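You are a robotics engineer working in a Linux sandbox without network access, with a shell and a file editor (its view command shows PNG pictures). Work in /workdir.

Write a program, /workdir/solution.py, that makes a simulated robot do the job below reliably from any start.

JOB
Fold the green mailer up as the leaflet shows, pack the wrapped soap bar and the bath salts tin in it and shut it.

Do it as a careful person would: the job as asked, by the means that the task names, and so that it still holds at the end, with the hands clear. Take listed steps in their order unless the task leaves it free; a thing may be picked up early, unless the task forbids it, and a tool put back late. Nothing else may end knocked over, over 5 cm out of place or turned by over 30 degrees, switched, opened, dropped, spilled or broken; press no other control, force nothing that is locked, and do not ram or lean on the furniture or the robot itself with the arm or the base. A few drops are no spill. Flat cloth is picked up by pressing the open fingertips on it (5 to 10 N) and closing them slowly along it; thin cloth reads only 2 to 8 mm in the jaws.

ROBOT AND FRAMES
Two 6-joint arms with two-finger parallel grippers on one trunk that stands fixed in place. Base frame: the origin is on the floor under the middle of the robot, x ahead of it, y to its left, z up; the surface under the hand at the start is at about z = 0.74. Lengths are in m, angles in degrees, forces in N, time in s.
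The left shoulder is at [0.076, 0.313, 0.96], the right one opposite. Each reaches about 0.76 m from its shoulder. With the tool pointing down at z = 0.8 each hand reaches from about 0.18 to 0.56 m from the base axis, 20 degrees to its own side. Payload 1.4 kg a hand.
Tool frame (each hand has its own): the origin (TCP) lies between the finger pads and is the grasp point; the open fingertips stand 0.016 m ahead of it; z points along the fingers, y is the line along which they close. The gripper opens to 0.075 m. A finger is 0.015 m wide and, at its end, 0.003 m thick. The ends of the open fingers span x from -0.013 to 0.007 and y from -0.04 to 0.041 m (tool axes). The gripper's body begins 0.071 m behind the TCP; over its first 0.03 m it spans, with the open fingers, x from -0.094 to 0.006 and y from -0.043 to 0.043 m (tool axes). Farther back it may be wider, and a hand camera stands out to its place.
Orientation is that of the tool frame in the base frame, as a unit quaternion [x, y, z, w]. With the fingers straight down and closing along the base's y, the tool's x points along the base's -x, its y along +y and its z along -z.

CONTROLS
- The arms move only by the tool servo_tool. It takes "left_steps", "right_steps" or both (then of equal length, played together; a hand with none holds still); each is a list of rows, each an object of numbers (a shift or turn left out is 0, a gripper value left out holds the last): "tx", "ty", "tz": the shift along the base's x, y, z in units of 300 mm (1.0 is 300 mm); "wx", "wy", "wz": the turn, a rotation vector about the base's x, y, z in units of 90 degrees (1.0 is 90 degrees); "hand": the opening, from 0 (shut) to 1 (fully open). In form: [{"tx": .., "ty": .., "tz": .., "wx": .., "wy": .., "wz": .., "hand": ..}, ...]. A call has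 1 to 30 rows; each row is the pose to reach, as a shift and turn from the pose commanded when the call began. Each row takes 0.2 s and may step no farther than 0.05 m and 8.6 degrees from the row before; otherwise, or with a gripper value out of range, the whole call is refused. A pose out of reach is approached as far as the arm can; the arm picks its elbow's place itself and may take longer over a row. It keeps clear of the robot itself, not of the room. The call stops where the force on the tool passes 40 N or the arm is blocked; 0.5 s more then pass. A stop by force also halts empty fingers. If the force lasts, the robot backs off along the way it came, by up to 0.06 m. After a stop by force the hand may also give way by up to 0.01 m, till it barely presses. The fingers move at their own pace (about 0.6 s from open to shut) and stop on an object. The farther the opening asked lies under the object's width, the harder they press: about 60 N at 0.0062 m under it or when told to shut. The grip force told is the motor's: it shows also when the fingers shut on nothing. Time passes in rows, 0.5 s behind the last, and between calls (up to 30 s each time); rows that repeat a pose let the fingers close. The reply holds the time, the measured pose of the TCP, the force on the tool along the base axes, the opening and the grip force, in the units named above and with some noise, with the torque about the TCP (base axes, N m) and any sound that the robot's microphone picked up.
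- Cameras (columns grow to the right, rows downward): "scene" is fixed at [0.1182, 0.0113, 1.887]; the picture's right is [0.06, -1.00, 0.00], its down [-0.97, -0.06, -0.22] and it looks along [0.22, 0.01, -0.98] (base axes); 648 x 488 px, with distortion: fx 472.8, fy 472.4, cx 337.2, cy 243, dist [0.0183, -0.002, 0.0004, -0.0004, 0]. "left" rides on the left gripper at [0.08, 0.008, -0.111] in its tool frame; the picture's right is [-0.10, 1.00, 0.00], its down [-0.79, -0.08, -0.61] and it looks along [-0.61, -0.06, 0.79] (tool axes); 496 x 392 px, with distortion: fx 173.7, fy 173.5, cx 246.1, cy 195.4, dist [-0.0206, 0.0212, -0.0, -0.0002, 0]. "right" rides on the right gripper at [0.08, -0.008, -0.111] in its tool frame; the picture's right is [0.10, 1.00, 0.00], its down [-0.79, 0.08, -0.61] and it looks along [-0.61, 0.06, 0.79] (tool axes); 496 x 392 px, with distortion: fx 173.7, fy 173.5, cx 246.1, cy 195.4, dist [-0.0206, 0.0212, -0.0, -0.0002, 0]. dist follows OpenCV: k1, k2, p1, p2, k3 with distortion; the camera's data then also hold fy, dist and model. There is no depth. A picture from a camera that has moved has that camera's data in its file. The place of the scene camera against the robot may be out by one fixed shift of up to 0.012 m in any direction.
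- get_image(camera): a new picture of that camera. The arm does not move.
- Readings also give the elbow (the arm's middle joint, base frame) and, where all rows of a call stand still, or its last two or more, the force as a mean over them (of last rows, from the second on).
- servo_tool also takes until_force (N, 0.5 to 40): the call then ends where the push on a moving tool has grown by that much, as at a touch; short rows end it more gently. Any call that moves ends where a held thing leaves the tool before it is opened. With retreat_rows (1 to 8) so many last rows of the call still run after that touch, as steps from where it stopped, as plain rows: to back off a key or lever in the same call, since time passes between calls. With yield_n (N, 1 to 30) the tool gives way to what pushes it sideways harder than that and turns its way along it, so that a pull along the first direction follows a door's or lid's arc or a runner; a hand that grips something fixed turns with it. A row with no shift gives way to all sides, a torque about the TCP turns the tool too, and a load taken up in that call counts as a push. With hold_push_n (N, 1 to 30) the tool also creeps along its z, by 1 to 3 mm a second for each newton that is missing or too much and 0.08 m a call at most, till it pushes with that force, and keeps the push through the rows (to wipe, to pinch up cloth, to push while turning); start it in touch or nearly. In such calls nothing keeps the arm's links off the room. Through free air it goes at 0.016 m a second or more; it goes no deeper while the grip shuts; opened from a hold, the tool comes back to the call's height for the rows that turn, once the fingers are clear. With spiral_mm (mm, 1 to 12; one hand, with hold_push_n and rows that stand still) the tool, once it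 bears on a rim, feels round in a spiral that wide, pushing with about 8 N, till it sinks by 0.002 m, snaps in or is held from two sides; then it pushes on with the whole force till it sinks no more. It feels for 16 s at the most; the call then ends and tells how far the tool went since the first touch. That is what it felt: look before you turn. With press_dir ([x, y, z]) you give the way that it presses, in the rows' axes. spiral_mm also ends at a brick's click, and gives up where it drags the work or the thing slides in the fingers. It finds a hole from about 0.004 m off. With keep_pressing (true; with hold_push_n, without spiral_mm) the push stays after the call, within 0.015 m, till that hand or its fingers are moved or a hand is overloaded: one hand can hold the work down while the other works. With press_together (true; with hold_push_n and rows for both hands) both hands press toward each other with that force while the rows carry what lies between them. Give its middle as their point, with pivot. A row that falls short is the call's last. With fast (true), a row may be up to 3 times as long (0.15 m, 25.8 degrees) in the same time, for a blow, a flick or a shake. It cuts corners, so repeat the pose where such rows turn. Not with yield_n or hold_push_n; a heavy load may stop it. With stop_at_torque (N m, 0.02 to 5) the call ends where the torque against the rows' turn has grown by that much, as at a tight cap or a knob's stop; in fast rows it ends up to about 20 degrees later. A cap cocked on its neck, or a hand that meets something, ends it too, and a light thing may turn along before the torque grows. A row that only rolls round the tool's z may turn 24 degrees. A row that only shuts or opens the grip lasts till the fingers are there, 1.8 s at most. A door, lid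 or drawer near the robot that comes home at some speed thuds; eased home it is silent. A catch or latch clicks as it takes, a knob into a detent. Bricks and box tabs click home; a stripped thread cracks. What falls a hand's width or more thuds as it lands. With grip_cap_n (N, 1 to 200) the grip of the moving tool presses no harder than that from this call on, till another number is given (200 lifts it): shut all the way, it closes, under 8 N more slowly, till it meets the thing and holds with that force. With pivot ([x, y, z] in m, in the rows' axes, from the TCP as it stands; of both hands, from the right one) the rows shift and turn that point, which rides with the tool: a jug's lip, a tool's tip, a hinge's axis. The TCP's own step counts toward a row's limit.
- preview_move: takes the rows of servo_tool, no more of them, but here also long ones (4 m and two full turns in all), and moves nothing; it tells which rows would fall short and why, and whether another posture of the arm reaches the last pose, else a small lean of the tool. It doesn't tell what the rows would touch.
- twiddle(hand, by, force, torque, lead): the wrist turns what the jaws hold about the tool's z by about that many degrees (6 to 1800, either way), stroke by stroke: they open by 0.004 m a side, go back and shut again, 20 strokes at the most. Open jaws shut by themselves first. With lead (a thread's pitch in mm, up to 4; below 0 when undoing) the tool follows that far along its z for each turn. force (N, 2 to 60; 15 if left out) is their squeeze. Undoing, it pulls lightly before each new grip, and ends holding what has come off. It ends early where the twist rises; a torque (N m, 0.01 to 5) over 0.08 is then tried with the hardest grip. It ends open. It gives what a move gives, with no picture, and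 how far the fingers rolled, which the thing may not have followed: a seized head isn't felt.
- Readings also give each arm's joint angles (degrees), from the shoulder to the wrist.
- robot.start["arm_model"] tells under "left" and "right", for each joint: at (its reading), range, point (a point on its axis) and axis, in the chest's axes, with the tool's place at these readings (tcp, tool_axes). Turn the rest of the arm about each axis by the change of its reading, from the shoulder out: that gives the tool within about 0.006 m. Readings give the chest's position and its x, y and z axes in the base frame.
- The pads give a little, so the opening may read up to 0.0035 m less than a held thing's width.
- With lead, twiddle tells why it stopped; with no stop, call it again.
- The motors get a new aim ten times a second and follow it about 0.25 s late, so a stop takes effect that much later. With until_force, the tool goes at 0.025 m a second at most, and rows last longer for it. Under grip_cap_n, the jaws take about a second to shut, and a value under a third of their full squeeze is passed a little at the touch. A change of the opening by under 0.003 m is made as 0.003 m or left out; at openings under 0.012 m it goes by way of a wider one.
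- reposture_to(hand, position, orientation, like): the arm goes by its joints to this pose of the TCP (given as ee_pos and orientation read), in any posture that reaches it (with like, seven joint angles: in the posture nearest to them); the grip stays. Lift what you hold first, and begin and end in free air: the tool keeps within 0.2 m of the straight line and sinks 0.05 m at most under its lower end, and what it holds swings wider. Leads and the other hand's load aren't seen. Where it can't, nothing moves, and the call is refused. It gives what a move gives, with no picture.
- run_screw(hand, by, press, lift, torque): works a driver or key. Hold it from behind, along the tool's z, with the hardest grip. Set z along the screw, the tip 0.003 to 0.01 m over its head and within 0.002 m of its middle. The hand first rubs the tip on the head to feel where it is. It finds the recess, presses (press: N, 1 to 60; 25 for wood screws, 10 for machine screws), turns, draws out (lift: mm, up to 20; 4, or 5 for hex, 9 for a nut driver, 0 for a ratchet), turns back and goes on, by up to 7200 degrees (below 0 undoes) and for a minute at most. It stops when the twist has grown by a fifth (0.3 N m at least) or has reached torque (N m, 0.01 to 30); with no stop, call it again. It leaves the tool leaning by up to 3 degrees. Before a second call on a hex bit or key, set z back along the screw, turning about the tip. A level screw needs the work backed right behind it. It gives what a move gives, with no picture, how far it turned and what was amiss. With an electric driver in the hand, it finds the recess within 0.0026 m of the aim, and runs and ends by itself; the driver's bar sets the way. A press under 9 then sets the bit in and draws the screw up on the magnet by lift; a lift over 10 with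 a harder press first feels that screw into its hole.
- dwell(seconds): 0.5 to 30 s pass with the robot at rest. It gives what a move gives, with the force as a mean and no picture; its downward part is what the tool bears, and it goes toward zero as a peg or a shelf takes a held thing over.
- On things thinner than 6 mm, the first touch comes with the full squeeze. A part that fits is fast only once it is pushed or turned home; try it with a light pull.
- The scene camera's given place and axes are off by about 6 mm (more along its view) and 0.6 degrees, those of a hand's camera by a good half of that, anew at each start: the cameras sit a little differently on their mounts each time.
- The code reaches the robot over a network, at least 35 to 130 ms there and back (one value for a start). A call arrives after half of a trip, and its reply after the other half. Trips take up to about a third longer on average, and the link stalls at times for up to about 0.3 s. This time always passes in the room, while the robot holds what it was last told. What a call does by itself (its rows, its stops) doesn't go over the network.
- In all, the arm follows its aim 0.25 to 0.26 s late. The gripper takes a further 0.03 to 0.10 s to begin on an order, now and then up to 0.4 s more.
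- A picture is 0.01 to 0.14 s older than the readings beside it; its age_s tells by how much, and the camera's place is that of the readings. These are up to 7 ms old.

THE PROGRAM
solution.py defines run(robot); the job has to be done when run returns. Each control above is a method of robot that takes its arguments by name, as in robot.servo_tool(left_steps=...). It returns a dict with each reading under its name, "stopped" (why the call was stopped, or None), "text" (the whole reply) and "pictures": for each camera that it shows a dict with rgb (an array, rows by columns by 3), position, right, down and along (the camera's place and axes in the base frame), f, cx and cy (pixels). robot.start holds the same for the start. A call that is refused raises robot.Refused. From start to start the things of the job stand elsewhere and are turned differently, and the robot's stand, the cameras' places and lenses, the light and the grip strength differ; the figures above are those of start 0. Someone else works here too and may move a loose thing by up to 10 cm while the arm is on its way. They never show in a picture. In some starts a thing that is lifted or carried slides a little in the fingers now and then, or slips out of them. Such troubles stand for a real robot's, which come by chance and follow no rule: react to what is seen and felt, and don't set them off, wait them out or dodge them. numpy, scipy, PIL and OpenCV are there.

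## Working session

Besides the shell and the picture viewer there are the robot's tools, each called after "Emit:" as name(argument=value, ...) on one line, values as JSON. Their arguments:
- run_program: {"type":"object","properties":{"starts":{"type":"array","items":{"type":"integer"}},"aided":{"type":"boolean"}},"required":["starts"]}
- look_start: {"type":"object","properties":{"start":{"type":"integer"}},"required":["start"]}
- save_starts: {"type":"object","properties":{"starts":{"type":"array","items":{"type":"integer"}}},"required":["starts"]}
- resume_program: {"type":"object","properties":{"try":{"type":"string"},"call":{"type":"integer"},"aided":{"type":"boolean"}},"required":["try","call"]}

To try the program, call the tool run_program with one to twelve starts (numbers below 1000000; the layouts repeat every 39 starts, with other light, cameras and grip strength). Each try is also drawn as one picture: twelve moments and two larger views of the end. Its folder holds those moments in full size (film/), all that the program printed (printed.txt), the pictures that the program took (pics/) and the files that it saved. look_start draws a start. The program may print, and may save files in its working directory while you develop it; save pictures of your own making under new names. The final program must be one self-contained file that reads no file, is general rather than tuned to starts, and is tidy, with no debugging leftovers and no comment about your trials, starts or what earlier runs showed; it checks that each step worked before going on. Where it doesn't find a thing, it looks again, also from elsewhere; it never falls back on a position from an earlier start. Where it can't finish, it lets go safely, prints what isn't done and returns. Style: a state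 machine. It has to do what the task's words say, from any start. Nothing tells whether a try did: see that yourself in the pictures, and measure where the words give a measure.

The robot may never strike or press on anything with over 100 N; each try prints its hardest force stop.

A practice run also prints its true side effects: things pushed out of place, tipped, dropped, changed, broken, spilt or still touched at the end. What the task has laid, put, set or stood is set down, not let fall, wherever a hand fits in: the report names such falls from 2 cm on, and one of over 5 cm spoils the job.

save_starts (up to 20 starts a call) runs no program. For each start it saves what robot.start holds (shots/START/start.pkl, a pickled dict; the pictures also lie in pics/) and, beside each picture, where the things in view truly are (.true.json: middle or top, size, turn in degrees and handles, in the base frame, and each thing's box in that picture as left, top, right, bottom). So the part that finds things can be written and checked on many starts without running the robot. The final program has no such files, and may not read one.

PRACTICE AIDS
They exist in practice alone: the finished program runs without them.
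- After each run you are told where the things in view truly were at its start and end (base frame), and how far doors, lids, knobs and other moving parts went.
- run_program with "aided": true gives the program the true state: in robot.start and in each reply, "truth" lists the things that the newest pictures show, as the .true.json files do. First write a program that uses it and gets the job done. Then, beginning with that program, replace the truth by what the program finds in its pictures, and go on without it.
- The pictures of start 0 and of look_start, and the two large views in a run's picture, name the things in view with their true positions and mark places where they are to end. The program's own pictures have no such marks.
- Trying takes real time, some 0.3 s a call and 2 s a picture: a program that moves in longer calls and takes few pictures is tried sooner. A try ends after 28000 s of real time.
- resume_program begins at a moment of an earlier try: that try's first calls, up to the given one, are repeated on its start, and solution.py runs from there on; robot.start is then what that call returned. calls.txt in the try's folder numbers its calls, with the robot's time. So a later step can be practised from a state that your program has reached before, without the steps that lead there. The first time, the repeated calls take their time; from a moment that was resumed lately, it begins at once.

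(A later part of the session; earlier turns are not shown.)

Emit:
run_program(starts=[0,2,4,8,12,15], aided=true)

```text
start 0: the program ran to its end; ended at 355 s after 241 calls; force stops 0; side effects: none; picture: runs/120_start0/film.png
truly, at the start (base frame, m): green mailer middle [0.327, 0.065, 0.741], turned -111.0 degrees; wrapped soap bar middle [0.525, 0.264, 0.749], turned 61.0 degrees; green mailer inside top [0.33, 0.063, 0.742], turned -111.0 degrees; bath salts tin middle [0.477, -0.225, 0.749], turned -148.0 degrees; green mailer right outer wall middle [0.284, -0.049, 0.741], turned to -0.0 degrees (shut 90.0, open 0.0); green mailer right wall top middle [0.272, -0.081, 0.741], turned to 0.0 degrees (shut 90.0, open 0.0); green mailer right inner wall middle [0.26, -0.111, 0.741], turned to 0.0 degrees (shut 90.0, open 0.0); green mailer right front ear middle [0.207, -0.011, 0.741], turned to -0.0 degrees (shut 90.0, open 0.0); green mailer right back ear middle [0.367, -0.071, 0.741], turned to 0.0 degrees (shut 90.0, open 0.0); green mailer front wall middle [0.245, 0.095, 0.741], turned to 0.0 degrees (shut 90.0, open 0.0); green mailer back wall middle [0.408, 0.034, 0.741], turned to -0.0 degrees (shut 90.0, open 0.0); green mailer right lid wing middle [0.452, -0.096, 0.741], turned to 0.0 degrees (shut 90.0, open 0.0); green mailer lid middle [0.488, 0.004, 0.741], turned to -0.0 degrees (shut 90.0, open 0.0); green mailer left outer wall middle [0.37, 0.179, 0.741], turned to -0.0 degrees (shut 90.0, open 0.0); green mailer left front ear middle [0.287, 0.201, 0.741], turned to -0.0 degrees (shut 90.0, open 0.0); green mailer left back ear middle [0.446, 0.141, 0.741], turned to 0.0 degrees (shut 90.0, open 0.0)
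truly, at the end (base frame, m): green mailer middle [0.372, 0.012, 0.741], turned -87.0 degrees; wrapped soap bar middle [0.487, 0.474, 0.749], turned 5.0 degrees; green mailer inside top [0.376, 0.012, 0.742], turned -87.0 degrees; bath salts tin middle [0.359, -0.461, 0.749], turned -143.0 degrees; green mailer left inner wall middle [0.363, 0.2, 0.741], turned to 0.6 degrees (shut 90.0, open 0.0); green mailer right inner wall middle [0.38, -0.176, 0.741], turned to 0.6 degrees (shut 90.0, open 0.0); green mailer left wall top middle [0.364, 0.167, 0.741], turned to -0.5 degrees (shut 90.0, open 0.0); green mailer right wall top middle [0.379, -0.143, 0.741], turned to -0.6 degrees (shut 90.0, open 0.0); green mailer left front ear middle [0.281, 0.121, 0.741], turned to 0.1 degrees (shut 90.0, open 0.0); green mailer right front ear middle [0.292, -0.105, 0.741], turned to 0.1 degrees (shut 90.0, open 0.0); green mailer left outer wall middle [0.366, 0.134, 0.741], turned to 0.0 degrees (shut 90.0, open 0.0); green mailer right outer wall middle [0.377, -0.11, 0.741], turned to 0.0 degrees (shut 90.0, open 0.0); green mailer left back ear middle [0.452, 0.129, 0.741], turned to 0.1 degrees (shut 90.0, open 0.0); green mailer right back ear middle [0.462, -0.097, 0.741], turned to 0.0 degrees (shut 90.0, open 0.0); green mailer front wall middle [0.285, 0.008, 0.741], turned to 0.0 degrees (shut 90.0, open 0.0); green mailer left lid wing middle [0.541, 0.126, 0.741], turned to 0.3 degrees (shut 90.0, open 0.0)
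truly, parts that move: green mailer right outer wall turns from 90 (shut) to 0 (open) degrees: -0 at the start, -0.1 to 0.1 on the way, 0 at the end; green mailer right wall top turns from 90 (shut) to 0 (open) degrees: 0 at the start, -0.6 to 0.2 on the way, -0.6 at the end; green mailer right inner wall turns from 90 (shut) to 0 (open) degrees: 0 at the start, 0 to 13.7 on the way, 0.6 at the end; green mailer right front ear turns from 90 (shut) to 0 (open) degrees: -0 at the start, -0 to 0.1 on the way, 0.1 at the end; green mailer right back ear turns from 90 (shut) to 0 (open) degrees: 0 at the start, 0 to 0 on the way, 0 at the end; green mailer front wall turns from 90 (shut) to 0 (open) degrees: 0 at the start, 0 to 14.2 on the way, 0 at the end; green mailer back wall turns from 90 (shut) to 0 (open) degrees: -0 at the start, -0.1 to -0 on the way, -0 at the end; green mailer right lid wing turns from 90 (shut) to 0 (open) degrees: 0 at the start, 0 to 0.1 on the way, 0.1 at the end

start 2: the program ran to its end; ended at 344 s after 213 calls; force stops 0; side effects: none; picture: runs/120_start2/film.png
truly, at the start (base frame, m): green mailer middle [0.414, 0.029, 0.741], turned -89.0 degrees; wrapped soap bar middle [0.535, 0.315, 0.749], turned -58.0 degrees; green mailer inside top [0.418, 0.029, 0.742], turned -89.0 degrees; bath salts tin middle [0.626, -0.187, 0.749], turned 180.0 degrees; green mailer left inner wall middle [0.411, 0.217, 0.741], turned to 0.0 degrees (shut 90.0, open 0.0); green mailer right inner wall middle [0.416, -0.159, 0.741], turned to 0.0 degrees (shut 90.0, open 0.0); green mailer left wall top middle [0.412, 0.184, 0.741], turned to 0.0 degrees (shut 90.0, open 0.0); green mailer right wall top middle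 [0.416, -0.127, 0.741], turned to 0.0 degrees (shut 90.0, open 0.0)
truly, at the end (base frame, m): green mailer middle [0.375, 0.009, 0.741], turned -87.0 degrees; wrapped soap bar middle [0.522, 0.464, 0.749], turned 3.0 degrees; green mailer inside top [0.379, 0.009, 0.742], turned -87.0 degrees; bath salts tin middle [0.369, -0.47, 0.749], turned -172.0 degrees; green mailer left inner wall middle [0.364, 0.197, 0.741], turned to 0.4 degrees (shut 90.0, open 0.0); green mailer left wall top middle [0.366, 0.164, 0.741], turned to -0.3 degrees (shut 90.0, open 0.0); green mailer right inner wall middle [0.385, -0.179, 0.741], turned to 1.2 degrees (shut 90.0, open 0.0); green mailer left front ear middle [0.283, 0.117, 0.743], turned to 0.0 degrees (shut 90.0, open 0.0); green mailer left outer wall middle [0.368, 0.131, 0.741], turned to 0.0 degrees (shut 90.0, open 0.0); green mailer right wall top middle [0.383, -0.146, 0.741], turned to -1.2 degrees (shut 90.0, open 0.0); green mailer right front ear middle [0.295, -0.109, 0.743], turned to 0.0 degrees (shut 90.0, open 0.0); green mailer right outer wall middle [0.381, -0.113, 0.741], turned to 0.1 degrees (shut 90.0, open 0.0); green mailer left back ear middle [0.454, 0.127, 0.741], turned to 0.2 degrees (shut 90.0, open 0.0); green mailer right back ear middle [0.466, -0.099, 0.741], turned to 0.1 degrees (shut 90.0, open 0.0); green mailer left lid wing middle [0.543, 0.124, 0.741], turned to 0.0 degrees (shut 90.0, open 0.0); green mailer front wall middle [0.288, 0.004, 0.743], turned to 3.4 degrees (shut 90.0, open 0.0)
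truly, parts that move: green mailer left inner wall turns from 90 (shut) to 0 (open) degrees: 0 at the start, 0 to 14.2 on the way, 0.4 at the end; green mailer right inner wall turns from 90 (shut) to 0 (open) degrees: 0 at the start, 0 to 16.3 on the way, 1.2 at the end; green mailer left wall top turns from 90 (shut) to 0 (open) degrees: 0 at the start, -0.6 to 0.2 on the way, -0.3 at the end; green mailer right wall top turns from 90 (shut) to 0 (open) degrees: 0 at the start, -1.2 to 0.2 on the way, -1.2 at the end; green mailer left front ear turns from 90 (shut) to 0 (open) degrees: -0 at the start, -0 to -0 on the way, 0 at the end; green mailer left outer wall turns from 90 (shut) to 0 (open) degrees: -0 at the start, -0.1 to 0.1 on the way, 0 at the end; green mailer right front ear turns from 90 (shut) to 0 (open) degrees: -0 at the start, -0 to -0 on the way, 0 at the end; green mailer right outer wall turns from 90 (shut) to 0 (open) degrees: -0 at the start, -0.1 to 0.1 on the way, 0.1 at the end

start 4: the program ran to its end; ended at 355 s after 223 calls; force stops 1, the hardest at 40 N; side effects: none; picture: runs/120_start4/film.png
truly, at the start (base frame, m): green mailer middle [0.322, -0.005, 0.741], turned -114.0 degrees; wrapped soap bar middle [0.584, 0.132, 0.749], turned 160.0 degrees; green mailer inside top [0.326, -0.006, 0.742], turned -114.0 degrees; bath salts tin middle [0.369, -0.355, 0.749], turned 149.0 degrees; green mailer right back ear middle [0.354, -0.143, 0.741], turned to 0.0 degrees (shut 90.0, open 0.0); green mailer right lid wing middle [0.438, -0.173, 0.741], turned to 0.0 degrees (shut 90.0, open 0.0); green mailer right wall top middle [0.259, -0.146, 0.741], turned to 0.0 degrees (shut 90.0, open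 0.0); green mailer right outer wall middle [0.272, -0.116, 0.741], turned to -0.0 degrees (shut 90.0, open 0.0); green mailer right inner wall middle [0.245, -0.176, 0.741], turned to 0.0 degrees (shut 90.0, open 0.0); green mailer back wall middle [0.402, -0.041, 0.741], turned to -0.0 degrees (shut 90.0, open 0.0); green mailer lid middle [0.48, -0.076, 0.741], turned to -0.0 degrees (shut 90.0, open 0.0); green mailer right front ear middle [0.198, -0.073, 0.741], turned to -0.0 degrees (shut 90.0, open 0.0); green mailer tuck flap middle [0.555, -0.11, 0.741], turned to -0.0 degrees (shut 90.0, open 0.0); green mailer front wall middle [0.244, 0.031, 0.741], turned to 0.0 degrees (shut 90.0, open 0.0); green mailer left back ear middle [0.447, 0.063, 0.741], turned to 0.0 degrees (shut 90.0, open 0.0); green mailer left lid wing middle [0.525, 0.02, 0.741], turned to 0.0 degrees (shut 90.0, open 0.0)
truly, at the end (base frame, m): green mailer middle [0.391, 0.002, 0.741], turned -89.0 degrees; wrapped soap bar middle [0.503, 0.472, 0.749], turned -174.0 degrees; green mailer inside top [0.395, 0.002, 0.742], turned -89.0 degrees; bath salts tin middle [0.378, -0.456, 0.749], turned -179.0 degrees; green mailer right inner wall middle [0.394, -0.186, 0.741], turned to 0.1 degrees (shut 90.0, open 0.0); green mailer left inner wall middle [0.388, 0.19, 0.741], turned to 1.2 degrees (shut 90.0, open 0.0); green mailer right wall top middle [0.393, -0.153, 0.741], turned to -0.1 degrees (shut 90.0, open 0.0); green mailer left wall top middle [0.388, 0.157, 0.741], turned to -1.2 degrees (shut 90.0, open 0.0); green mailer right front ear middle [0.307, -0.113, 0.741], turned to 0.2 degrees (shut 90.0, open 0.0); green mailer left front ear middle [0.304, 0.114, 0.741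], turned to 0.2 degrees (shut 90.0, open 0.0); green mailer right outer wall middle [0.393, -0.12, 0.741], turned to 0.0 degrees (shut 90.0, open 0.0); green mailer left outer wall middle [0.389, 0.124, 0.741], turned to 0.1 degrees (shut 90.0, open 0.0); green mailer right back ear middle [0.478, -0.11, 0.741], turned to 0.0 degrees (shut 90.0, open 0.0); green mailer left back ear middle [0.474, 0.116, 0.741], turned to 0.1 degrees (shut 90.0, open 0.0); leaflet middle [0.679, -0.397, 0.873], turned -81.0 degrees; green mailer front wall middle [0.304, 0.001, 0.741], turned to 0.3 degrees (shut 90.0, open 0.0)
truly, parts that move: green mailer right back ear turns from 90 (shut) to 0 (open) degrees: 0 at the start, 0 to 0 on the way, 0 at the end; green mailer right lid wing turns from 90 (shut) to 0 (open) degrees: 0 at the start, 0 to 0 on the way, 0 at the end; green mailer right wall top turns from 90 (shut) to 0 (open) degrees: 0 at the start, -0.3 to 1.1 on the way, -0.1 at the end; green mailer right outer wall turns from 90 (shut) to 0 (open) degrees: -0 at the start, -0.1 to 0.1 on the way, 0 at the end; green mailer right inner wall turns from 90 (shut) to 0 (open) degrees: 0 at the start, -0.3 to 14.4 on the way, 0.1 at the end; green mailer back wall turns from 90 (shut) to 0 (open) degrees: -0 at the start, -0.1 to 0.1 on the way, -0 at the end; green mailer lid turns from 90 (shut) to 0 (open) degrees: -0 at the start, -0 to -0 on the way, 0 at the end; green mailer right front ear turns from 90 (shut) to 0 (open) degrees: -0 at the start, -0 to 0.2 on the way, 0.2 at the end

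start 8: the program ran to its end; ended at 343 s after 224 calls; force stops 2, the hardest at 40 N; side effects: none; picture: runs/120_start8/film.png
truly, at the start (base frame, m): green mailer middle [0.437, -0.01, 0.741], turned -93.0 degrees; wrapped soap bar middle [0.572, 0.149, 0.749], turned -123.0 degrees; green mailer inside top [0.441, -0.011, 0.742], turned -93.0 degrees; bath salts tin middle [0.582, -0.338, 0.749], turned 94.0 degrees; green mailer left inner wall middle [0.447, 0.178, 0.741], turned to 0.0 degrees (shut 90.0, open 0.0); green mailer left wall top middle [0.445, 0.145, 0.741], turned to 0.0 degrees (shut 90.0, open 0.0); green mailer right inner wall middle [0.428, -0.198, 0.741], turned to 0.0 degrees (shut 90.0, open 0.0); green mailer left front ear middle [0.358, 0.107, 0.741], turned to -0.0 degrees (shut 90.0, open 0.0); green mailer left outer wall middle [0.443, 0.111, 0.741], turned to -0.0 degrees (shut 90.0, open 0.0); green mailer right wall top middle [0.43, -0.165, 0.741], turned to 0.0 degrees (shut 90.0, open 0.0)
truly, at the end (base frame, m): green mailer middle [0.403, -0.003, 0.741], turned -87.0 degrees; wrapped soap bar middle [0.489, 0.474, 0.749], turned -174.0 degrees; green mailer inside top [0.407, -0.002, 0.742], turned -87.0 degrees; bath salts tin middle [0.384, -0.458, 0.749], turned 120.0 degrees; green mailer right inner wall middle [0.412, -0.19, 0.741], turned to 0.3 degrees (shut 90.0, open 0.0); green mailer left inner wall middle [0.394, 0.185, 0.741], turned to 0.6 degrees (shut 90.0, open 0.0); green mailer right wall top middle [0.411, -0.158, 0.741], turned to -0.1 degrees (shut 90.0, open 0.0); green mailer right front ear middle [0.323, -0.12, 0.741], turned to 0.1 degrees (shut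 90.0, open 0.0); green mailer left wall top middle [0.396, 0.153, 0.741], turned to -0.5 degrees (shut 90.0, open 0.0); green mailer left front ear middle [0.313, 0.106, 0.741], turned to 0.5 degrees (shut 90.0, open 0.0); green mailer right outer wall middle [0.409, -0.124, 0.741], turned to 0.0 degrees (shut 90.0, open 0.0); green mailer left outer wall middle [0.398, 0.119, 0.741], turned to 0.0 degrees (shut 90.0, open 0.0); green mailer right back ear middle [0.494, -0.112, 0.741], turned to 0.0 degrees (shut 90.0, open 0.0); green mailer left back ear middle [0.483, 0.114, 0.741], turned to 0.0 degrees (shut 90.0, open 0.0); green mailer front wall middle [0.317, -0.007, 0.741], turned to 0.1 degrees (shut 90.0, open 0.0)
truly, parts that move: green mailer left inner wall turns from 90 (shut) to 0 (open) degrees: 0 at the start, -0.1 to 13.8 on the way, 0.6 at the end; green mailer left wall top turns from 90 (shut) to 0 (open) degrees: 0 at the start, -0.5 to 0.4 on the way, -0.5 at the end; green mailer right inner wall turns from 90 (shut) to 0 (open) degrees: 0 at the start, 0 to 15.6 on the way, 0.3 at the end; green mailer left front ear turns from 90 (shut) to 0 (open) degrees: -0 at the start, -0 to 0.5 on the way, 0.5 at the end; green mailer left outer wall turns from 90 (shut) to 0 (open) degrees: -0 at the start, -0.1 to 0.1 on the way, 0 at the end; green mailer right wall top turns from 90 (shut) to 0 (open) degrees: 0 at the start, -0.6 to 0.3 on the way, -0.1 at the end; green mailer right front ear turns from 90 (shut) to 0 (open) degrees: -0 at the start, -0 to 0.1 on the way, 0.1 at the end; green mailer right outer wall turns from 90 (shut) to 0 (open) degrees: -0 at the start, -0.1 to 0.1 on the way, 0 at the end

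start 12: the program ran to its end; ended at 379 s after 239 calls; force stops 1, the hardest at 40 N; side effects: none; picture: runs/120_start12/film.png
truly, at the start (base frame, m): green mailer middle [0.404, -0.074, 0.741], turned -128.0 degrees; wrapped soap bar middle [0.568, 0.067, 0.751], turned 30.0 degrees; green mailer inside top [0.407, -0.077, 0.742], turned -128.0 degrees; bath salts tin middle [0.5, -0.297, 0.751], turned -143.0 degrees; green mailer right inner wall middle [0.288, -0.223, 0.741], turned to -0.0 degrees (shut 90.0, open 0.0); green mailer right lid wing middle [0.476, -0.264, 0.741], turned to -0.0 degrees (shut 90.0, open 0.0); green mailer right wall top middle [0.308, -0.197, 0.741], turned to -0.0 degrees (shut 90.0, open 0.0); green mailer right back ear middle [0.402, -0.216, 0.741], turned to 0.0 degrees (shut 90.0, open 0.0); leaflet middle [0.69, -0.486, 0.873], turned -102.0 degrees; green mailer right outer wall middle [0.329, -0.17, 0.741], turned to -0.0 degrees (shut 90.0, open 0.0)
truly, at the end (base frame, m): green mailer middle [0.406, -0.001, 0.741], turned -86.0 degrees; wrapped soap bar middle [0.495, 0.473, 0.749], turned 6.0 degrees; green mailer inside top [0.41, -0.001, 0.742], turned -86.0 degrees; bath salts tin middle [0.384, -0.468, 0.749], turned -123.0 degrees; green mailer left inner wall middle [0.394, 0.187, 0.742], turned to 1.5 degrees (shut 90.0, open 0.0); green mailer right inner wall middle [0.419, -0.189, 0.741], turned to 0.5 degrees (shut 90.0, open 0.0); green mailer left wall top middle [0.396, 0.154, 0.741], turned to -0.1 degrees (shut 90.0, open 0.0); green mailer right wall top middle [0.417, -0.156, 0.741], turned to -0.5 degrees (shut 90.0, open 0.0); green mailer right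 front ear middle [0.329, -0.119, 0.741], turned to 0.0 degrees (shut 90.0, open 0.0); green mailer left front ear middle [0.314, 0.106, 0.741], turned to 0.6 degrees (shut 90.0, open 0.0); green mailer left outer wall middle [0.398, 0.121, 0.741], turned to 0.0 degrees (shut 90.0, open 0.0); green mailer right outer wall middle [0.415, -0.123, 0.741], turned to 0.0 degrees (shut 90.0, open 0.0); green mailer left back ear middle [0.484, 0.118, 0.741], turned to 0.1 degrees (shut 90.0, open 0.0); green mailer right back ear middle [0.499, -0.108, 0.741], turned to 0.0 degrees (shut 90.0, open 0.0); green mailer front wall middle [0.32, -0.007, 0.741], turned to 0.0 degrees (shut 90.0, open 0.0); leaflet middle [0.69, -0.486, 0.873], turned -102.0 degrees
truly, parts that move: green mailer right inner wall turns from 90 (shut) to 0 (open) degrees: -0 at the start, -0 to 14.5 on the way, 0.5 at the end; green mailer right lid wing turns from 90 (shut) to 0 (open) degrees: -0 at the start, -0 to 0.1 on the way, 0.1 at the end; green mailer right wall top turns from 90 (shut) to 0 (open) degrees: -0 at the start, -0.8 to -0 on the way, -0.5 at the end; green mailer right back ear turns from 90 (shut) to 0 (open) degrees: 0 at the start, 0 to 0 on the way, 0 at the end; green mailer right outer wall turns from 90 (shut) to 0 (open) degrees: -0 at the start, -0.1 to 0.1 on the way, 0 at the end; green mailer right front ear turns from 90 (shut) to 0 (open) degrees: -0 at the start, -0 to 0.1 on the way, 0 at the end; green mailer back wall turns from 90 (shut) to 0 (open) degrees: 0 at the start, -0.2 to 0 on the way, -0 at the end; green mailer lid turns from 90 (shut) to 0 (open) degrees: -0 at the start, -0 to 0.1 on the way, 0 at the end

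start 15: the program ran to its end; ended at 345 s after 216 calls; force stops 0; side effects: none; picture: runs/120_start15/film.png
truly, at the start (base frame, m): green mailer middle [0.369, -0.01, 0.741], turned -110.0 degrees; wrapped soap bar middle [0.403, 0.287, 0.749], turned -102.0 degrees; green mailer inside top [0.373, -0.011, 0.742], turned -110.0 degrees; bath salts tin middle [0.455, -0.285, 0.749], turned 154.0 degrees; green mailer right inner wall middle [0.303, -0.186, 0.741], turned to 0.0 degrees (shut 90.0, open 0.0); green mailer right wall top middle [0.315, -0.155, 0.741], turned to 0.0 degrees (shut 90.0, open 0.0); green mailer right outer wall middle [0.326, -0.124, 0.741], turned to -0.0 degrees (shut 90.0, open 0.0); green mailer right back ear middle [0.409, -0.146, 0.741], turned to 0.0 degrees (shut 90.0, open 0.0); green mailer left inner wall middle [0.434, 0.166, 0.741], turned to 0.0 degrees (shut 90.0, open 0.0); green mailer right lid wing middle [0.495, -0.17, 0.741], turned to 0.0 degrees (shut 90.0, open 0.0); green mailer right front ear middle [0.249, -0.086, 0.741], turned to -0.0 degrees (shut 90.0, open 0.0); green mailer left front ear middle [0.328, 0.126, 0.741], turned to -0.0 degrees (shut 90.0, open 0.0); green mailer left wall top middle [0.423, 0.136, 0.741], turned to 0.0 degrees (shut 90.0, open 0.0)
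truly, at the end (base frame, m): green mailer middle [0.396, 0.009, 0.741], turned -88.0 degrees; wrapped soap bar middle [0.506, 0.476, 0.749], turned -174.0 degrees; green mailer inside top [0.4, 0.009, 0.742], turned -88.0 degrees; bath salts tin middle [0.38, -0.461, 0.749], turned 173.0 degrees; green mailer left inner wall middle [0.388, 0.197, 0.741], turned to 0.4 degrees (shut 90.0, open 0.0); green mailer right inner wall middle [0.403, -0.179, 0.741], turned to 0.0 degrees (shut 90.0, open 0.0); green mailer left wall top middle [0.389, 0.164, 0.741], turned to -0.3 degrees (shut 90.0, open 0.0); green mailer right wall top middle [0.402, -0.146, 0.741], turned to 0.0 degrees (shut 90.0, open 0.0); green mailer left front ear middle [0.306, 0.119, 0.741], turned to 0.2 degrees (shut 90.0, open 0.0); green mailer right front ear middle [0.315, -0.107, 0.741], turned to 0.1 degrees (shut 90.0, open 0.0); green mailer left outer wall middle [0.391, 0.131, 0.741], turned to 0.0 degrees (shut 90.0, open 0.0); green mailer right outer wall middle [0.401, -0.113, 0.741], turned to -0.0 degrees (shut 90.0, open 0.0); green mailer left back ear middle [0.476, 0.126, 0.741], turned to 0.1 degrees (shut 90.0, open 0.0); green mailer right back ear middle [0.486, -0.101, 0.741], turned to 0.0 degrees (shut 90.0, open 0.0); green mailer front wall middle [0.309, 0.006, 0.741], turned to 0.1 degrees (shut 90.0, open 0.0); leaflet middle [0.7, -0.384, 0.873], turned -82.0 degrees
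truly, parts that move: green mailer right inner wall turns from 90 (shut) to 0 (open) degrees: 0 at the start, -0.3 to 13.7 on the way, 0 at the end; green mailer right wall top turns from 90 (shut) to 0 (open) degrees: 0 at the start, -0.4 to 0.9 on the way, 0 at the end; green mailer right outer wall turns from 90 (shut) to 0 (open) degrees: -0 at the start, -0.1 to 0.1 on the way, -0 at the end; green mailer right back ear turns from 90 (shut) to 0 (open) degrees: 0 at the start, 0 to 0 on the way, 0 at the end; green mailer left inner wall turns from 90 (shut) to 0 (open) degrees: 0 at the start, 0 to 13.4 on the way, 0.4 at the end; green mailer right lid wing turns from 90 (shut) to 0 (open) degrees: 0 at the start, 0 to 0 on the way, 0 at the end; green mailer right front ear turns from 90 (shut) to 0 (open) degrees: -0 at the start, -0 to 0.1 on the way, 0.1 at the end; green mailer left front ear turns from 90 (shut) to 0 (open) degrees: -0 at the start, -0 to 0.2 on the way, 0.2 at the end
```

```bash
cd /workdir; for d in runs/120_start*; do echo $d; grep '^>' $d/log.txt | sed 's/a move was stopped: stopped in/STOP/; s/  */ /g' | cut -c3-140; done
```

```text
runs/120_start0
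front -1 r0 t-2 18/5/10 | 4.0 -1.7 a-1.1 w70.0 F27 | 5.5 -1.7 a-1.2 w62.5 F25 | 4.1 -0.9 a11.8 w62.2 F21 th [14.2] mv [-4. -0. 0.]
front -1 r0 t-2 22/5/14 | 4.2 -3.5 a-0.8 w72.0 F30 | 5.7 -2.7 a-1.1 w61.5 F30 | 3.6 -1.3 a11.7 w61.2 F23 th [14.0] mv [-2. -1. -0.]
front -1 r0 t-6 18/5/10 | 4.0 1.4 a-4.2 w70.7 F28 | 18.8 -1.7 a-1.7 w51.0 F28 | 19.9 -0.9 a12.5 w29.0 F18 th [0.0] mv [ 4. -1. 0.]
front -1 r0 t-6 16/4/13 | 3.2 3.1 a-4.9 w71.5 F28 | 20.4 -1.2 a-1.8 w49.8 F25 | 22.0 -0.9 a13.0 w29.5 F17 th [0.0] mv [ 6. -1. 0.]
front -1 r0 t-2 14/4/14 | 0.5 -0.9 a-1.5 w70.7 F21 | 4.3 -1.5 a-1.4 w61.0 F19 | 4.9 -0.9 a12.3 w58.7 F16 th [14.0] mv [0. 0. 0.]
innerL -1 r0 t-2 18/5/10 | 3.4 -2.9 a-1.0 w68.5 F25 | 5.9 -2.8 a-0.8 w59.5 F17 | 3.4 -1.9 a12.2 w59.5 F20 th [13.8, 0.1] mv [-1. 1. -0.]
innerL -1 r0 t-2 22/5/14 | 1.9 -3.4 a-0.7 w69.3 F30 | 2.8 -3.2 a-1.0 w63.3 F21 | 0.6 -2.0 a12.0 w62.8 F23 th [14.1, 0.8] mv [ 0. 1. -0.]
innerL -1 r0 t-6 18/5/10 | 3.3 0.4 a-3.6 w69.3 F30 | 20.2 -2.9 a-1.5 w48.8 F28 | 19.9 -1.9 a13.3 w29.0 F18 th [0.7, -0.6] mv [-1. 2. 0.]
innerL -1 r0 t-6 16/4/13 | 5.3 0.3 a-3.6 w68.5 F26 | 21.0 -2.4 a-1.6 w48.5 F25 | 19.2 -1.9 a13.1 w30.5 F16 th [0.4, -0.4] mv [ 0. 2. -0.]
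innerL -1 r0 t-2 14/4/14 | 2.1 -2.5 a-1.0 w69.3 F21 | 4.9 -2.8 a-1.1 w61.5 F13 | 5.7 -1.1 a12.7 w57.8 F15 th [14.1, 0.3] mv [-1. 0. 0.]
wingL -1 r14 t-2 18/5/10 | 3.1 -5.2 a-0.7 w60.7 F25 | 5.2 -4.9 a-0.8 w52.7 F24 | 7.1 0.3 a10.8 w50.0 F21 th [12.3] mv [1. 2. 0.]
wingL -1 r14 t-2 22/5/14 | 6.1 -10.6 a-0.3 w62.8 F29 | 8.4 -5.2 a-0.8 w49.5 F20 | 8.1 -0.7 a10.5 w49.0 F24 th [11.7] mv [0. 1. 0.]
wingL -1 r14 t-6 18/5/10 | 6.8 -5.7 a-1.2 w62.8 F27 | 19.3 -4.8 a-1.6 w44.0 F25 | 25.8 0.1 a13.4 w31.0 F19 th [0.0] mv [1. 3. 0.]
wingL -1 r14 t-6 16/4/13 | 9.4 -3.2 a-2.0 w63.0 F24 | 22.0 -3.6 a-1.7 w42.3 F22 | 25.7 -0.1 a13.2 w31.8 F18 th [0.0] mv [0. 3. 0.]
wingL -1 r14 t-2 14/4/14 | 4.1 -4.2 a-0.8 w62.8 F22 | 6.1 -4.0 a-0.9 w52.7 F20 | 5.9 -0.4 a10.5 w52.2 F17 th [12.2] mv [0. 2. 1.]
innerR 1 r0 t-2 18/5/10 | 3.5 -1.7 a-0.9 w68.5 F26 | 5.3 -2.0 a-0.8 w61.0 F25 | 3.0 -0.7 a12.2 w61.0 F19 th [13.7, 0.2] mv [-0. -3. 0.]
innerR 1 r0 t-2 22/5/14 | 3.6 -2.5 a-0.7 w68.8 F29 | 6.0 -2.1 a-0.7 w59.7 F21 | 3.6 -1.4 a12.0 w59.7 F23 th [13.1, 0.0] mv [-0. -2. 0.]
innerR 1 r0 t-6 18/5/10 | 2.1 1.9 a-4.1 w69.0 F29 | 18.0 -1.6 a-1.2 w51.5 F26 | 16.2 -0.6 a12.3 w30.5 F19 th [0.6, -0.5] mv [ 1. -3. 0.]
innerR 1 r0 t-6 16/4/13 | 3.6 1.8 a-3.8 w69.0 F27 | 20.7 -1.3 a-1.6 w46.0 F23 | 21.7 -0.4 a14.0 w31.2 F16 th [0.4, -0.3] mv [0. 0. 0.]
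innerR 1 r0 t-2 14/4/14 | 1.2 -1.6 a-0.8 w69.0 F21 | 3.6 -1.4 a-0.8 w62.2 F20 | 4.3 -0.4 a12.4 w58.5 F15 th [13.7, 0.2] mv [-0. -1. 0.]
runs/120_start12
front -1 r0 t-2 18/5/10 | 4.5 -1.7 a-1.0 w70.3 F27 | 6.0 -1.3 a-1.1 w61.6 F25 | 3.8 -0.6 a11.7 w61.3 F21 th [13.6] mv [-3. 0. 0.]
front -1 r0 t-2 22/5/14 | 6.1 -5.6 a-0.4 w70.9 F29 | 6.9 -1.7 a-1.1 w59.8 F22 | 5.1 -1.5 a12.2 w59.1 F23 th [13.6] mv [-2. 0. -0.]
front -1 r0 t-6 18/5/10 | 7.5 -0.0 a-3.0 w71.7 F29 | 17.6 -1.3 a-1.2 w57.4 F27 | 21.4 -0.5 a13.2 w29.7 F18 th [0.0] mv [ 2. -1. 0.]
front -1 r0 t-6 16/4/13 | 6.2 1.7 a-3.5 w71.6 F27 | 22.0 -0.8 a-1.6 w49.6 F23STOP row 10 (left hand): the force mv [10. 3. 0.]
front -1 r0 t-2 14/4/14 | 3.5 -1.0 a-1.1 w71.6 F25 | 8.5 -1.4 a-1.0 w58.0 F21 | 7.6 -0.3 a11.9 w57.1 F16 th [13.2] mv [-1. 0. 0.]
innerL -1 r0 t-2 18/5/10 | 4.4 -3.0 a-0.6 w67.9 F26 | 7.1 -2.2 a-0.6 w57.6 F18 | 7.3 -0.4 a13.0 w54.8 F20 th [14.7, -0.3] mv [ 1. -0. 1.]
innerL -1 r0 t-2 22/5/14 | 3.0 -5.0 a-0.3 w69.6 F31 | 3.9 -2.9 a-0.7 w61.1 F22 | 1.7 -1.8 a12.8 w60.7 F24 th [14.4, 0.0] mv [0. 2. 0.]
innerL -1 r0 t-6 18/5/10 | 6.3 -1.5 a-2.6 w69.1 F29 | 19.3 -2.6 a-1.3 w49.6 F27 | 16.4 1.4 a14.4 w49.3 F21 th [16.3, -0.3] mv [0. 1. 0.]
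innerL -1 r0 t-6 16/4/13 | 2.7 0.9 a-4.0 w68.8 F27 | 16.2 -2.4 a-1.3 w51.0 F24 | 13.1 1.0 a13.8 w50.7 F20 th [15.7, -0.3] mv [ 2. -1. 0.]
innerL -1 r0 t-2 14/4/14 | 1.0 -2.2 a-0.7 w69.4 F21 | 4.0 -2.1 a-0.8 w62.1 F17 | 2.5 -1.3 a12.5 w61.3 F16 th [14.3, 0.5] mv [-1. 3. 0.]
wingL -1 r14 t-2 18/5/10 | 2.9 -8.5 a-0.5 w63.1 F25 | 7.1 -8.1 a-0.5 w50.4 F23the left hand cannot reach [0.573 0.121 0.746]the left hand 
wingL -1 r14 t-2 22/5/14 | 4.9 -14.9 a-0.1 w61.2 F29 | 8.5 -8.8 a-0.4 w49.8 F22the left hand cannot reach [0.573 0.124 0.746]the left hand
wingL -1 r14 t-6 18/5/10 | 4.7 -7.5 a-1.9 w61.3 F26 | 20.7 -5.7 a-1.7 w39.9 F18the left hand cannot reach [0.575 0.126 0.746] mv [0. 1. 1.
wingL -1 r14 t-6 16/4/13 | 6.2 -5.5 a-1.7 w63.0 F23 | 22.0 -5.9 a-1.7 w40.9 F21the left hand cannot reach [0.573 0.129 0.747] mv [0. 3. 0.
wingL -1 r14 t-2 14/4/14 | 1.9 -5.6 a-0.7 w63.1 F20 | 6.7 -5.5 a-0.8 w51.3 F18the left hand cannot reach [0.573 0.132 0.747]the left hand 
innerR 1 r0 t-2 18/5/10 | 3.7 -2.5 a-0.9 w67.9 F28 | 7.3 -1.9 a-1.0 w58.9 F22 | 4.8 -0.2 a12.5 w58.8 F22 th [14.5, -0.5] mv [-0. -4. 0.]
innerR 1 r0 t-2 22/5/14 | 5.5 -6.3 a-0.5 w69.8 F32 | 9.4 -3.2 a-0.9 w56.5 F25 | 6.9 -0.1 a12.1 w56.3 F26 th [14.5, -0.8] mv [-0. -3. -1.]
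innerR 1 r0 t-6 18/5/10 | 8.5 -2.0 a-2.0 w68.8 F30 | 21.1 -2.0 a-1.3 w50.3 F23 | 20.4 -0.2 a13.1 w29.1 F20 th [0.5, -0.5] mv [ 2. -6. -0.]
innerR 1 r0 t-6 16/4/13 | 8.6 -1.0 a-1.9 w68.7 F28 | 21.3 -1.2 a-1.6 w48.6 F20 | 24.1 0.2 a14.2 w29.8 F19 th [0.5, -0.4] mv [ 2. -3. -0.]
innerR 1 r0 t-2 14/4/14 | 2.7 -1.9 a-0.8 w68.8 F24 | 5.9 -1.4 a-1.1 w58.8 F18 | 4.3 0.2 a12.1 w58.7 F19 th [13.8, -0.2] mv [-1. -3. 0.]
runs/120_start15
front -1 r0 t-2 18/5/10 | 4.4 -1.7 a-0.8 w70.5 F27 | 5.0 -1.3 a-0.9 w64.0 F25 | 4.8 -0.9 a12.3 w61.5 F20 th [14.2] mv [-3. -1. -0.]
front -1 r0 t-2 22/5/14 | 7.0 -4.6 a-0.3 w71.2 F31 | 6.5 -1.3 a-1.0 w61.7 F22 | 4.7 -1.2 a12.2 w61.4 F23 th [14.1] mv [-2. 0. 0.]
front -1 r0 t-6 18/5/10 | 5.8 0.6 a-3.4 w70.7 F28 | 20.4 -1.4 a-1.2 w51.6 F27 | 21.8 -0.3 a13.4 w30.9 F18 th [0.0] mv [ 3. -0. -1.]
front -1 r0 t-6 16/4/13 | 3.1 3.0 a-4.7 w70.5 F27 | 22.2 -0.4 a-1.6 w47.1 F25 | 23.0 -0.4 a13.6 w30.7 F16 th [0.0] mv [ 7. -1. -0.]
front -1 r0 t-2 14/4/14 | 3.0 -0.7 a-0.9 w70.9 F21 | 4.3 -0.6 a-0.9 w63.4 F19 | 5.9 -0.5 a12.3 w59.0 F16 th [13.7] mv [0. 0. 0.]
innerL -1 r0 t-2 18/5/10 | 3.8 -3.5 a-0.7 w67.6 F25 | 6.2 -3.2 a-0.7 w59.9 F15 | 3.8 -2.0 a12.0 w59.8 F17 th [13.0, 0.2] mv [-1. 3. -0.]
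innerL -1 r0 t-2 22/5/14 | 2.7 -4.4 a-0.7 w69.6 F29 | 5.6 -3.7 a-0.6 w59.8 F20 | 3.6 -2.2 a11.8 w59.7 F22 th [13.1, 0.0] mv [0. 3. 0.]
innerL -1 r0 t-6 18/5/10 | 1.3 1.0 a-4.8 w69.0 F28 | 20.0 -3.6 a-1.2 w48.8 F27 | 20.8 -1.6 a13.4 w30.6 F16 th [0.5, -0.4] mv [0. 2. 0.]
innerL -1 r0 t-6 16/4/13 | 1.3 2.0 a-5.2 w68.9 F24 | 20.3 -3.1 a-1.5 w46.4 F21 | 20.5 -1.5 a13.3 w31.7 F14 th [0.3, -0.3] mv [0. 1. 0.]
innerL -1 r0 t-2 14/4/14 | 2.9 -3.2 a-0.8 w69.4 F21 | 7.9 -2.6 a-0.6 w57.5 F11 | 5.6 -1.0 a12.2 w57.3 F15 th [13.4, 0.2] mv [ 0. 1. -0.]
wingL -1 r14 t-2 18/5/10 | 5.9 -10.5 a-0.4 w62.1 F25 | 8.7 -9.1 a-0.6 w49.7 F22the left hand cannot reach [0.573 0.111 0.746]the left hand
wingL -1 r14 t-2 22/5/14 | 4.7 -16.4 a-0.3 w61.4 F28 | 9.4 -9.0 a-0.5 w48.9 F21the left hand cannot reach [0.571 0.115 0.746]the left hand
wingL -1 r14 t-6 18/5/10 | 6.4 -9.4 a-2.0 w61.4 F26 | 24.4 -9.9 a-1.7 w38.4 F23the left hand cannot reach [0.571 0.118 0.747] mv [0. 0. 1.
wingL -1 r14 t-6 16/4/13 | 5.7 -7.0 a-3.1 w62.5 F22 | 22.9 -7.8 a-1.6 w38.7 F21the left hand cannot reach [0.569 0.12 0.747] mv [1. 2. 0.]
wingL -1 r14 t-2 14/4/14 | 1.8 -7.6 a-0.7 w62.1 F20 | 6.3 -7.4 a-0.5 w53.7 F17the left hand cannot reach [0.57 0.122 0.747] mv [0. 2. 1.]
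innerR 1 r0 t-2 18/5/10 | 2.6 -2.3 a-0.9 w67.5 F26 | 6.0 -1.5 a-0.9 w59.8 F18 | 4.0 -0.8 a12.1 w59.8 F19 th [13.1, 0.1] mv [-0. -2. 0.]
innerR 1 r0 t-2 22/5/14 | 1.4 -3.0 a-0.7 w69.2 F28 | 3.7 -2.1 a-0.7 w62.7 F22 | 1.5 -1.0 a11.9 w62.3 F23 th [13.7, 0.9] mv [-0. -3. -0.]
innerR 1 r0 t-6 18/5/10 | 3.0 0.2 a-3.2 w68.6 F29 | 19.9 -2.1 a-1.4 w48.8 F27 | 19.0 -0.4 a12.9 w30.6 F18 th [0.5, -0.4] mv [-0. -3. 0.]
innerR 1 r0 t-6 16/4/13 | 3.1 1.0 a-3.5 w69.2 F25 | 20.7 -1.8 a-1.5 w46.8 F24 | 22.5 0.0 a14.0 w30.6 F16 th [0.4, -0.4] mv [ 2. 1. -1.]
innerR 1 r0 t-2 14/4/14 | 2.5 -1.5 a-0.9 w69.2 F21 | 5.0 -0.9 a-0.9 w61.4 F13 | 3.1 -0.0 a12.0 w61.1 F16 th [13.0, 0.5] mv [-0. -3. 0.]
runs/120_start2
front -1 r0 t-2 18/5/10 | 7.7 -2.5 a-1.1 w70.0 F25 | 8.6 -2.0 a-0.9 w60.1 F22 | 7.2 -1.3 a12.7 w58.1 F19 th [14.2] mv [-3. -1. 0.]
front -1 r0 t-2 22/5/14 | 7.1 -5.5 a-0.7 w71.1 F28 | 5.4 -2.6 a-1.1 w67.7 F22 | 6.8 -2.3 a10.9 w36.5 F22 th [0.0] mv [-3. -0. -0.]
front -1 r0 t-6 18/5/10 | 7.4 -2.4 a-4.9 w71.5 F26 | 6.8 -2.3 a-5.2 w63.4 F26 | 11.2 -1.4 a11.2 w33.5 F18 th [0.0] mv [-6. -2. -1.]
front -1 r0 t-6 16/4/13 | 3.4 -1.6 a-5.1 w72.0 F22 | 3.6 -1.6 a-5.7 w61.9 F22 | 1.5 -1.2 a11.6 w60.8 F17 th [18.5] mv [0. 0. 0.]
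front -1 r0 t-2 14/4/14 | 0.7 -1.0 a-1.4 w71.8 F21 | 3.0 -0.7 a-1.8 w61.7 F14 | 3.3 -0.8 a12.0 w59.2 F15 th [17.1] mv [-1. -0. -0.]
innerL -1 r0 t-2 18/5/10 | 4.3 -2.9 a-0.7 w68.0 F24 | 6.8 -2.2 a-0.8 w59.8 F17 | 4.9 -1.2 a12.4 w59.6 F18 th [13.6, 0.2] mv [-0. 3. 0.]
innerL -1 r0 t-2 22/5/14 | 4.4 -3.4 a-0.6 w69.1 F29 | 6.5 -2.4 a-0.9 w60.8 F19 | 4.3 -1.9 a12.5 w60.5 F23 th [14.2, 0.1] mv [-0. 3. -0.]
innerL -1 r0 t-6 18/5/10 | 1.9 1.8 a-5.1 w68.8 F29 | 19.4 -2.8 a-1.3 w49.1 F26 | 19.5 -1.0 a13.6 w30.2 F17 th [0.5, -0.5] mv [-0. 1. 0.]
innerL -1 r0 t-6 16/4/13 | 3.1 1.9 a-4.6 w68.8 F24 | 21.0 -2.4 a-1.5 w46.1 F22 | 20.3 -1.0 a13.2 w30.8 F15 th [0.6, -0.6] mv [ 0. -1. 0.]
innerL -1 r0 t-2 14/4/14 | -0.4 -1.3 a-1.5 w69.1 F18 | 7.9 -1.7 a-0.4 w57.4 F12 | 5.8 -0.2 a12.4 w57.4 F16 th [13.8, 0.1] mv [0. 0. 0.]
wingL -1 r14 t-2 18/5/10 | 2.8 -9.5 a-0.7 w61.2 F24 | 5.5 -6.7 a-0.9 w51.3 F17 | 5.3 -5.6 a10.0 w49.7 F19 th [11.3] mv [-0. 2. 1.]
wingL -1 r14 t-2 22/5/14 | 4.0 -13.0 a-0.6 w62.5 F28 | 8.1 -8.1 a-0.7 w49.9 F21 | 5.5 -7.3 a9.9 w49.7 F22 th [11.1] mv [-1. 3. 0.]
wingL -1 r14 t-6 18/5/10 | 5.9 -8.0 a-2.6 w62.3 F26 | 22.9 -6.5 a-1.9 w39.6 F19 | 23.7 -5.5 a12.5 w31.5 F18 th [0.0] mv [-0. 2. -0.]
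wingL -1 r14 t-6 16/4/13 | 5.6 -5.9 a-3.0 w62.1 F22 | 22.0 -6.4 a-2.0 w39.8 F20 | 24.5 -5.1 a12.3 w29.5 F17 th [0.0] mv [-0. 3. -1.]
wingL -1 r14 t-2 14/4/14 | 2.5 -6.6 a-1.0 w62.3 F20 | 6.3 -5.4 a-0.9 w52.4 F12 | 6.4 -4.2 a9.9 w49.1 F14 th [11.2] mv [0. 0. 1.]
innerR 1 r0 t-2 18/5/10 | 3.3 -2.7 a-0.9 w68.4 F25 | 4.8 -2.7 a-1.0 w59.9 F16 | 2.8 -1.9 a12.2 w59.8 F20 th [13.5, 0.2] mv [ 0. -2. 0.]
innerR 1 r0 t-2 22/5/14 | 4.8 -4.2 a-0.8 w69.7 F29 | 6.7 -3.1 a-0.9 w58.3 F20 | 4.1 -1.7 a12.3 w58.3 F22 th [14.5, -0.5] mv [ 0. -2. 0.]
innerR 1 r0 t-6 18/5/10 | 0.1 0.6 a-4.1 w68.6 F28 | 18.6 -2.9 a-1.5 w48.2 F26 | 17.1 -1.5 a13.0 w31.3 F17 th [0.5, -0.4] mv [ 0. -2. 0.]
innerR 1 r0 t-6 16/4/13 | 3.6 -0.2 a-3.3 w68.8 F26 | 20.7 -2.8 a-1.6 w48.4 F25 | 17.6 1.7 a14.5 w48.1 F18 th [16.3, -0.0] mv [-1. -2. 0.]
innerR 1 r0 t-2 14/4/14 | 2.0 -2.4 a-0.9 w68.6 F20 | 5.4 -2.4 a-1.1 w60.7 F16 | 5.1 -0.9 a12.5 w58.7 F15 th [14.5, -0.0] mv [ 0. -3. 0.]
runs/120_start4
front -1 r0 t-2 18/5/10 | 7.0 -2.5 a-1.1 w70.7 F26 | 7.9 -1.9 a-1.1 w62.4 F25 | 5.9 -1.5 a12.2 w62.2 F20 th [14.4] mv [-3. -1. -0.]
front -1 r0 t-2 22/5/14 | 6.5 -5.2 a-0.8 w71.8 F30 | 7.4 -2.3 a-1.1 w62.4 F22 | 4.7 -2.0 a12.3 w62.0 F23 th [14.7] mv [-2. 0. 0.]
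front -1 r0 t-6 18/5/10 | 7.3 -0.6 a-2.9 w71.4 F27 | 19.9 -1.6 a-1.5 w53.3 F27 | 17.2 0.4 a13.7 w53.0 F19 th [15.3] mv [ 2. -3. -2.]
front -1 r0 t-6 16/4/13 | 3.8 2.2 a-4.5 w71.5 F25 | 21.5 -1.4 a-1.8 w49.0 F23STOP row 6 (left hand): the force mv [10. 1. -1.]
front -1 r0 t-2 14/4/14 | 6.2 -1.5 a-1.3 w71.8 F24 | 9.8 -1.8 a-1.0 w59.2 F21 | 8.3 -1.2 a12.3 w58.4 F17 th [13.8] mv [-2. 0. 1.]
innerL -1 r0 t-2 18/5/10 | 3.0 -4.4 a-0.7 w68.2 F27 | 4.3 -3.6 a-0.8 w61.9 F19 | 1.8 -2.8 a12.7 w61.6 F19 th [13.9, 0.6] mv [0. 1. 0.]
innerL -1 r0 t-2 22/5/14 | 3.2 -4.8 a-0.5 w69.6 F28 | 4.2 -4.0 a-0.6 w62.6 F22 | 1.7 -3.1 a12.7 w62.2 F23 th [13.8, 0.8] mv [ 0. 2. -1.]
innerL -1 r0 t-6 18/5/10 | 1.3 -0.5 a-4.4 w68.4 F29 | 15.4 -4.7 a-1.1 w54.2 F28 | 10.2 -0.9 a13.6 w53.2 F19 th [14.7, -0.3] mv [ 0. 2. -0.
innerL -1 r0 t-6 16/4/13 | 3.1 -0.5 a-3.9 w69.0 F28 | 17.1 -3.8 a-1.2 w51.7 F25 | 12.7 -0.3 a13.6 w51.6 F19 th [15.3, -0.2] mv [-0. -1. 1.
innerL -1 r0 t-2 14/4/14 | 2.6 -3.6 a-0.7 w69.2 F22 | 4.7 -3.1 a-0.7 w62.3 F15 | 5.4 -1.8 a12.9 w58.9 F17 th [14.8, 0.1] mv [0. 2. 0.]
wingL -1 r14 t-2 18/5/10 | 4.7 -9.6 a-0.3 w61.9 F25 | 6.4 -6.7 a-0.6 w51.0 F16the left hand cannot reach [0.568 0.112 0.747]the left hand 
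wingL -1 r14 t-2 22/5/14 | 5.5 -13.1 a-0.3 w61.7 F28 | 9.7 -9.3 a-0.4 w50.2 F22the left hand cannot reach [0.569 0.114 0.747]the left hand
wingL -1 r14 t-6 18/5/10 | 2.9 -7.6 a-2.4 w61.4 F24 | 23.3 -9.1 a-1.4 w37.4 F24the left hand cannot reach [0.569 0.117 0.747] mv [-1. -1. 
wingL -1 r14 t-6 16/4/13 | 6.4 -7.4 a-1.6 w63.0 F23 | 24.1 -7.3 a-1.8 w37.8 F23the left hand cannot reach [0.568 0.115 0.747] mv [0. 0. 1.
wingL -1 r14 t-2 14/4/14 | 0.0 -7.4 a-0.8 w63.0 F21 | 5.5 -6.4 a-0.6 w52.6 F18the left hand cannot reach [0.566 0.118 0.747] mv [0. 2. 0.]
innerR 1 r0 t-2 18/5/10 | 3.6 -5.3 a-0.4 w67.7 F27 | 4.2 -4.2 a-0.5 w62.8 F20 | 1.7 -3.1 a12.7 w62.4 F19 th [13.2, 1.1] mv [-0. -1. -0.]
innerR 1 r0 t-2 22/5/14 | 4.5 -6.4 a-0.2 w69.1 F29 | 5.0 -4.8 a-0.4 w62.4 F23 | 2.6 -3.7 a12.7 w62.0 F23 th [13.6, 0.6] mv [-0. -2. -0.]
innerR 1 r0 t-6 18/5/10 | 5.2 -3.1 a-2.5 w68.3 F28 | 18.5 -4.6 a-1.0 w51.2 F21 | 17.7 -2.5 a13.9 w35.6 F17 th [0.4, -0.3] mv [-0. -1. -1.]
innerR 1 r0 t-6 16/4/13 | 2.8 -0.7 a-4.2 w68.6 F28 | 18.3 -3.8 a-1.1 w51.5 F21 | 18.2 -2.2 a13.5 w30.1 F16 th [0.4, -0.3] mv [ 1. -3. -0.]
innerR 1 r0 t-2 14/4/14 | 3.3 -4.3 a-0.6 w68.6 F22 | 5.3 -3.5 a-0.5 w62.3 F15 | 5.2 -2.4 a13.3 w59.2 F16 th [14.4, 0.3] mv [-0. -1. 0.]
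runs/120_start8
front -1 r0 t-2 18/5/10 | 4.1 -1.4 a-1.1 w70.5 F26 | 5.7 -1.1 a-1.1 w62.1 F25 | 3.5 -0.4 a12.3 w61.8 F20 th [14.5] mv [-3. -0. 0.]
front -1 r0 t-2 22/5/14 | 6.1 -4.1 a-0.7 w71.9 F30 | 7.2 -1.5 a-1.0 w59.7 F24 | 5.4 -1.1 a12.1 w59.2 F23 th [13.6] mv [-1. 0. 0.]
front -1 r0 t-6 18/5/10 | 4.4 1.2 a-3.6 w70.8 F29 | 19.3 -1.0 a-1.6 w51.0 F27 | 22.0 -0.3 a13.8 w31.0 F18 th [0.0] mv [ 1. -2. -1.]
front -1 r0 t-6 16/4/13 | 5.5 2.5 a-4.1 w70.5 F27 | 19.9 -0.8 a-1.7 w49.6 F26STOP row 11 (left hand): the force mv [10. 2. -0.]
front -1 r0 t-2 14/4/14 | 3.2 -0.4 a-1.3 w71.3 F23 | 6.2 -0.8 a-1.2 w60.9 F21 | 4.7 -0.4 a11.8 w60.6 F19 th [13.7] mv [-2. 0. 0.]
innerL -1 r0 t-2 18/5/10 STOP row 4 (left hand): the force mv [0. 0. 0.]
innerL -1 r0 t-2 22/5/14 | 3.4 -3.4 a-0.7 w68.1 F30 | 4.6 -3.0 a-0.7 w62.1 F21 | 2.4 -1.7 a12.1 w61.8 F23 th [13.4, 0.4] mv [0. 2. 0.]
innerL -1 r0 t-6 18/5/10 | 3.7 0.3 a-3.4 w69.0 F30 | 19.6 -2.6 a-1.3 w49.3 F27 | 18.1 -1.1 a12.9 w31.3 F18 th [0.4, -0.4] mv [1. 2. 1.]
innerL -1 r0 t-6 16/4/13 | 2.1 1.4 a-4.1 w68.7 F26 | 21.8 -2.5 a-1.5 w45.5 F23 | 22.5 -1.0 a13.8 w30.7 F16 th [0.4, -0.3] mv [ 1. -2. 0.]
innerL -1 r0 t-2 14/4/14 | 1.8 -2.2 a-1.0 w69.3 F20 | 3.4 -2.5 a-0.8 w62.6 F19 | 4.5 -0.9 a12.5 w58.3 F16 th [13.8, 0.2] mv [0. 1. 0.]
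wingL -1 r14 t-2 18/5/10 the left hand cannot reach [0.58 0.118 0.787]the left hand cannot reach [0.569 0.121 0.749] mv [0. 0. 0.]
wingL -1 r14 t-2 22/5/14 the left hand cannot reach [0.58 0.118 0.787]the left hand cannot reach [0.572 0.124 0.753] mv [0. 0. 0.]
wingL -1 r14 t-6 18/5/10 | 4.7 -5.3 a-3.0 w61.5 F26 | 23.7 -7.1 a-1.6 w38.9 F24the left hand cannot reach [0.58 0.114 0.743]the left hand 
wingL -1 r14 t-6 16/4/13 | 3.2 -3.8 a-3.5 w60.9 F24 | 22.9 -5.1 a-1.9 w37.1 F22the left hand cannot reach [0.58 0.114 0.743]the left hand 
wingL -1 r14 t-2 14/4/14 the left hand cannot reach [0.58 0.119 0.787]the left hand cannot reach [0.572 0.126 0.753] mv [0. 0. 0.]
innerR 1 r0 t-2 18/5/10 | 3.4 -4.3 a-0.4 w67.9 F27 | 7.1 -3.6 a-0.5 w57.7 F21 | 6.5 -1.4 a12.9 w56.0 F21 th [14.5, -0.4] mv [-0. -1. -0.]
innerR 1 r0 t-2 22/5/14 | 3.3 -6.8 a-0.3 w68.7 F30 | 5.9 -4.9 a-0.6 w60.6 F26 | 3.0 -3.2 a12.4 w60.3 F25 th [13.7, -0.1] mv [-0. -3. 0.]
innerR 1 r0 t-6 18/5/10 | 6.4 -2.8 a-2.0 w68.7 F29 | 18.5 -3.6 a-0.9 w51.3 F22 | 14.7 -0.1 a13.9 w51.0 F21 th [15.6, -0.4] mv [ 1. -1. 0.]
innerR 1 r0 t-6 16/4/13 | 4.7 -1.0 a-3.1 w68.4 F27 | 20.9 -3.1 a-1.0 w47.3 F20 | 20.3 -1.8 a13.7 w29.3 F17 th [0.6, -0.6] mv [ 1. -2. -0.]
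innerR 1 r0 t-2 14/4/14 | 1.5 -3.6 a-0.6 w69.0 F24 | 4.3 -3.2 a-0.6 w61.5 F17 | 2.0 -1.9 a12.5 w61.2 F18 th [13.9, 0.3] mv [-1. -3. 0.]
```

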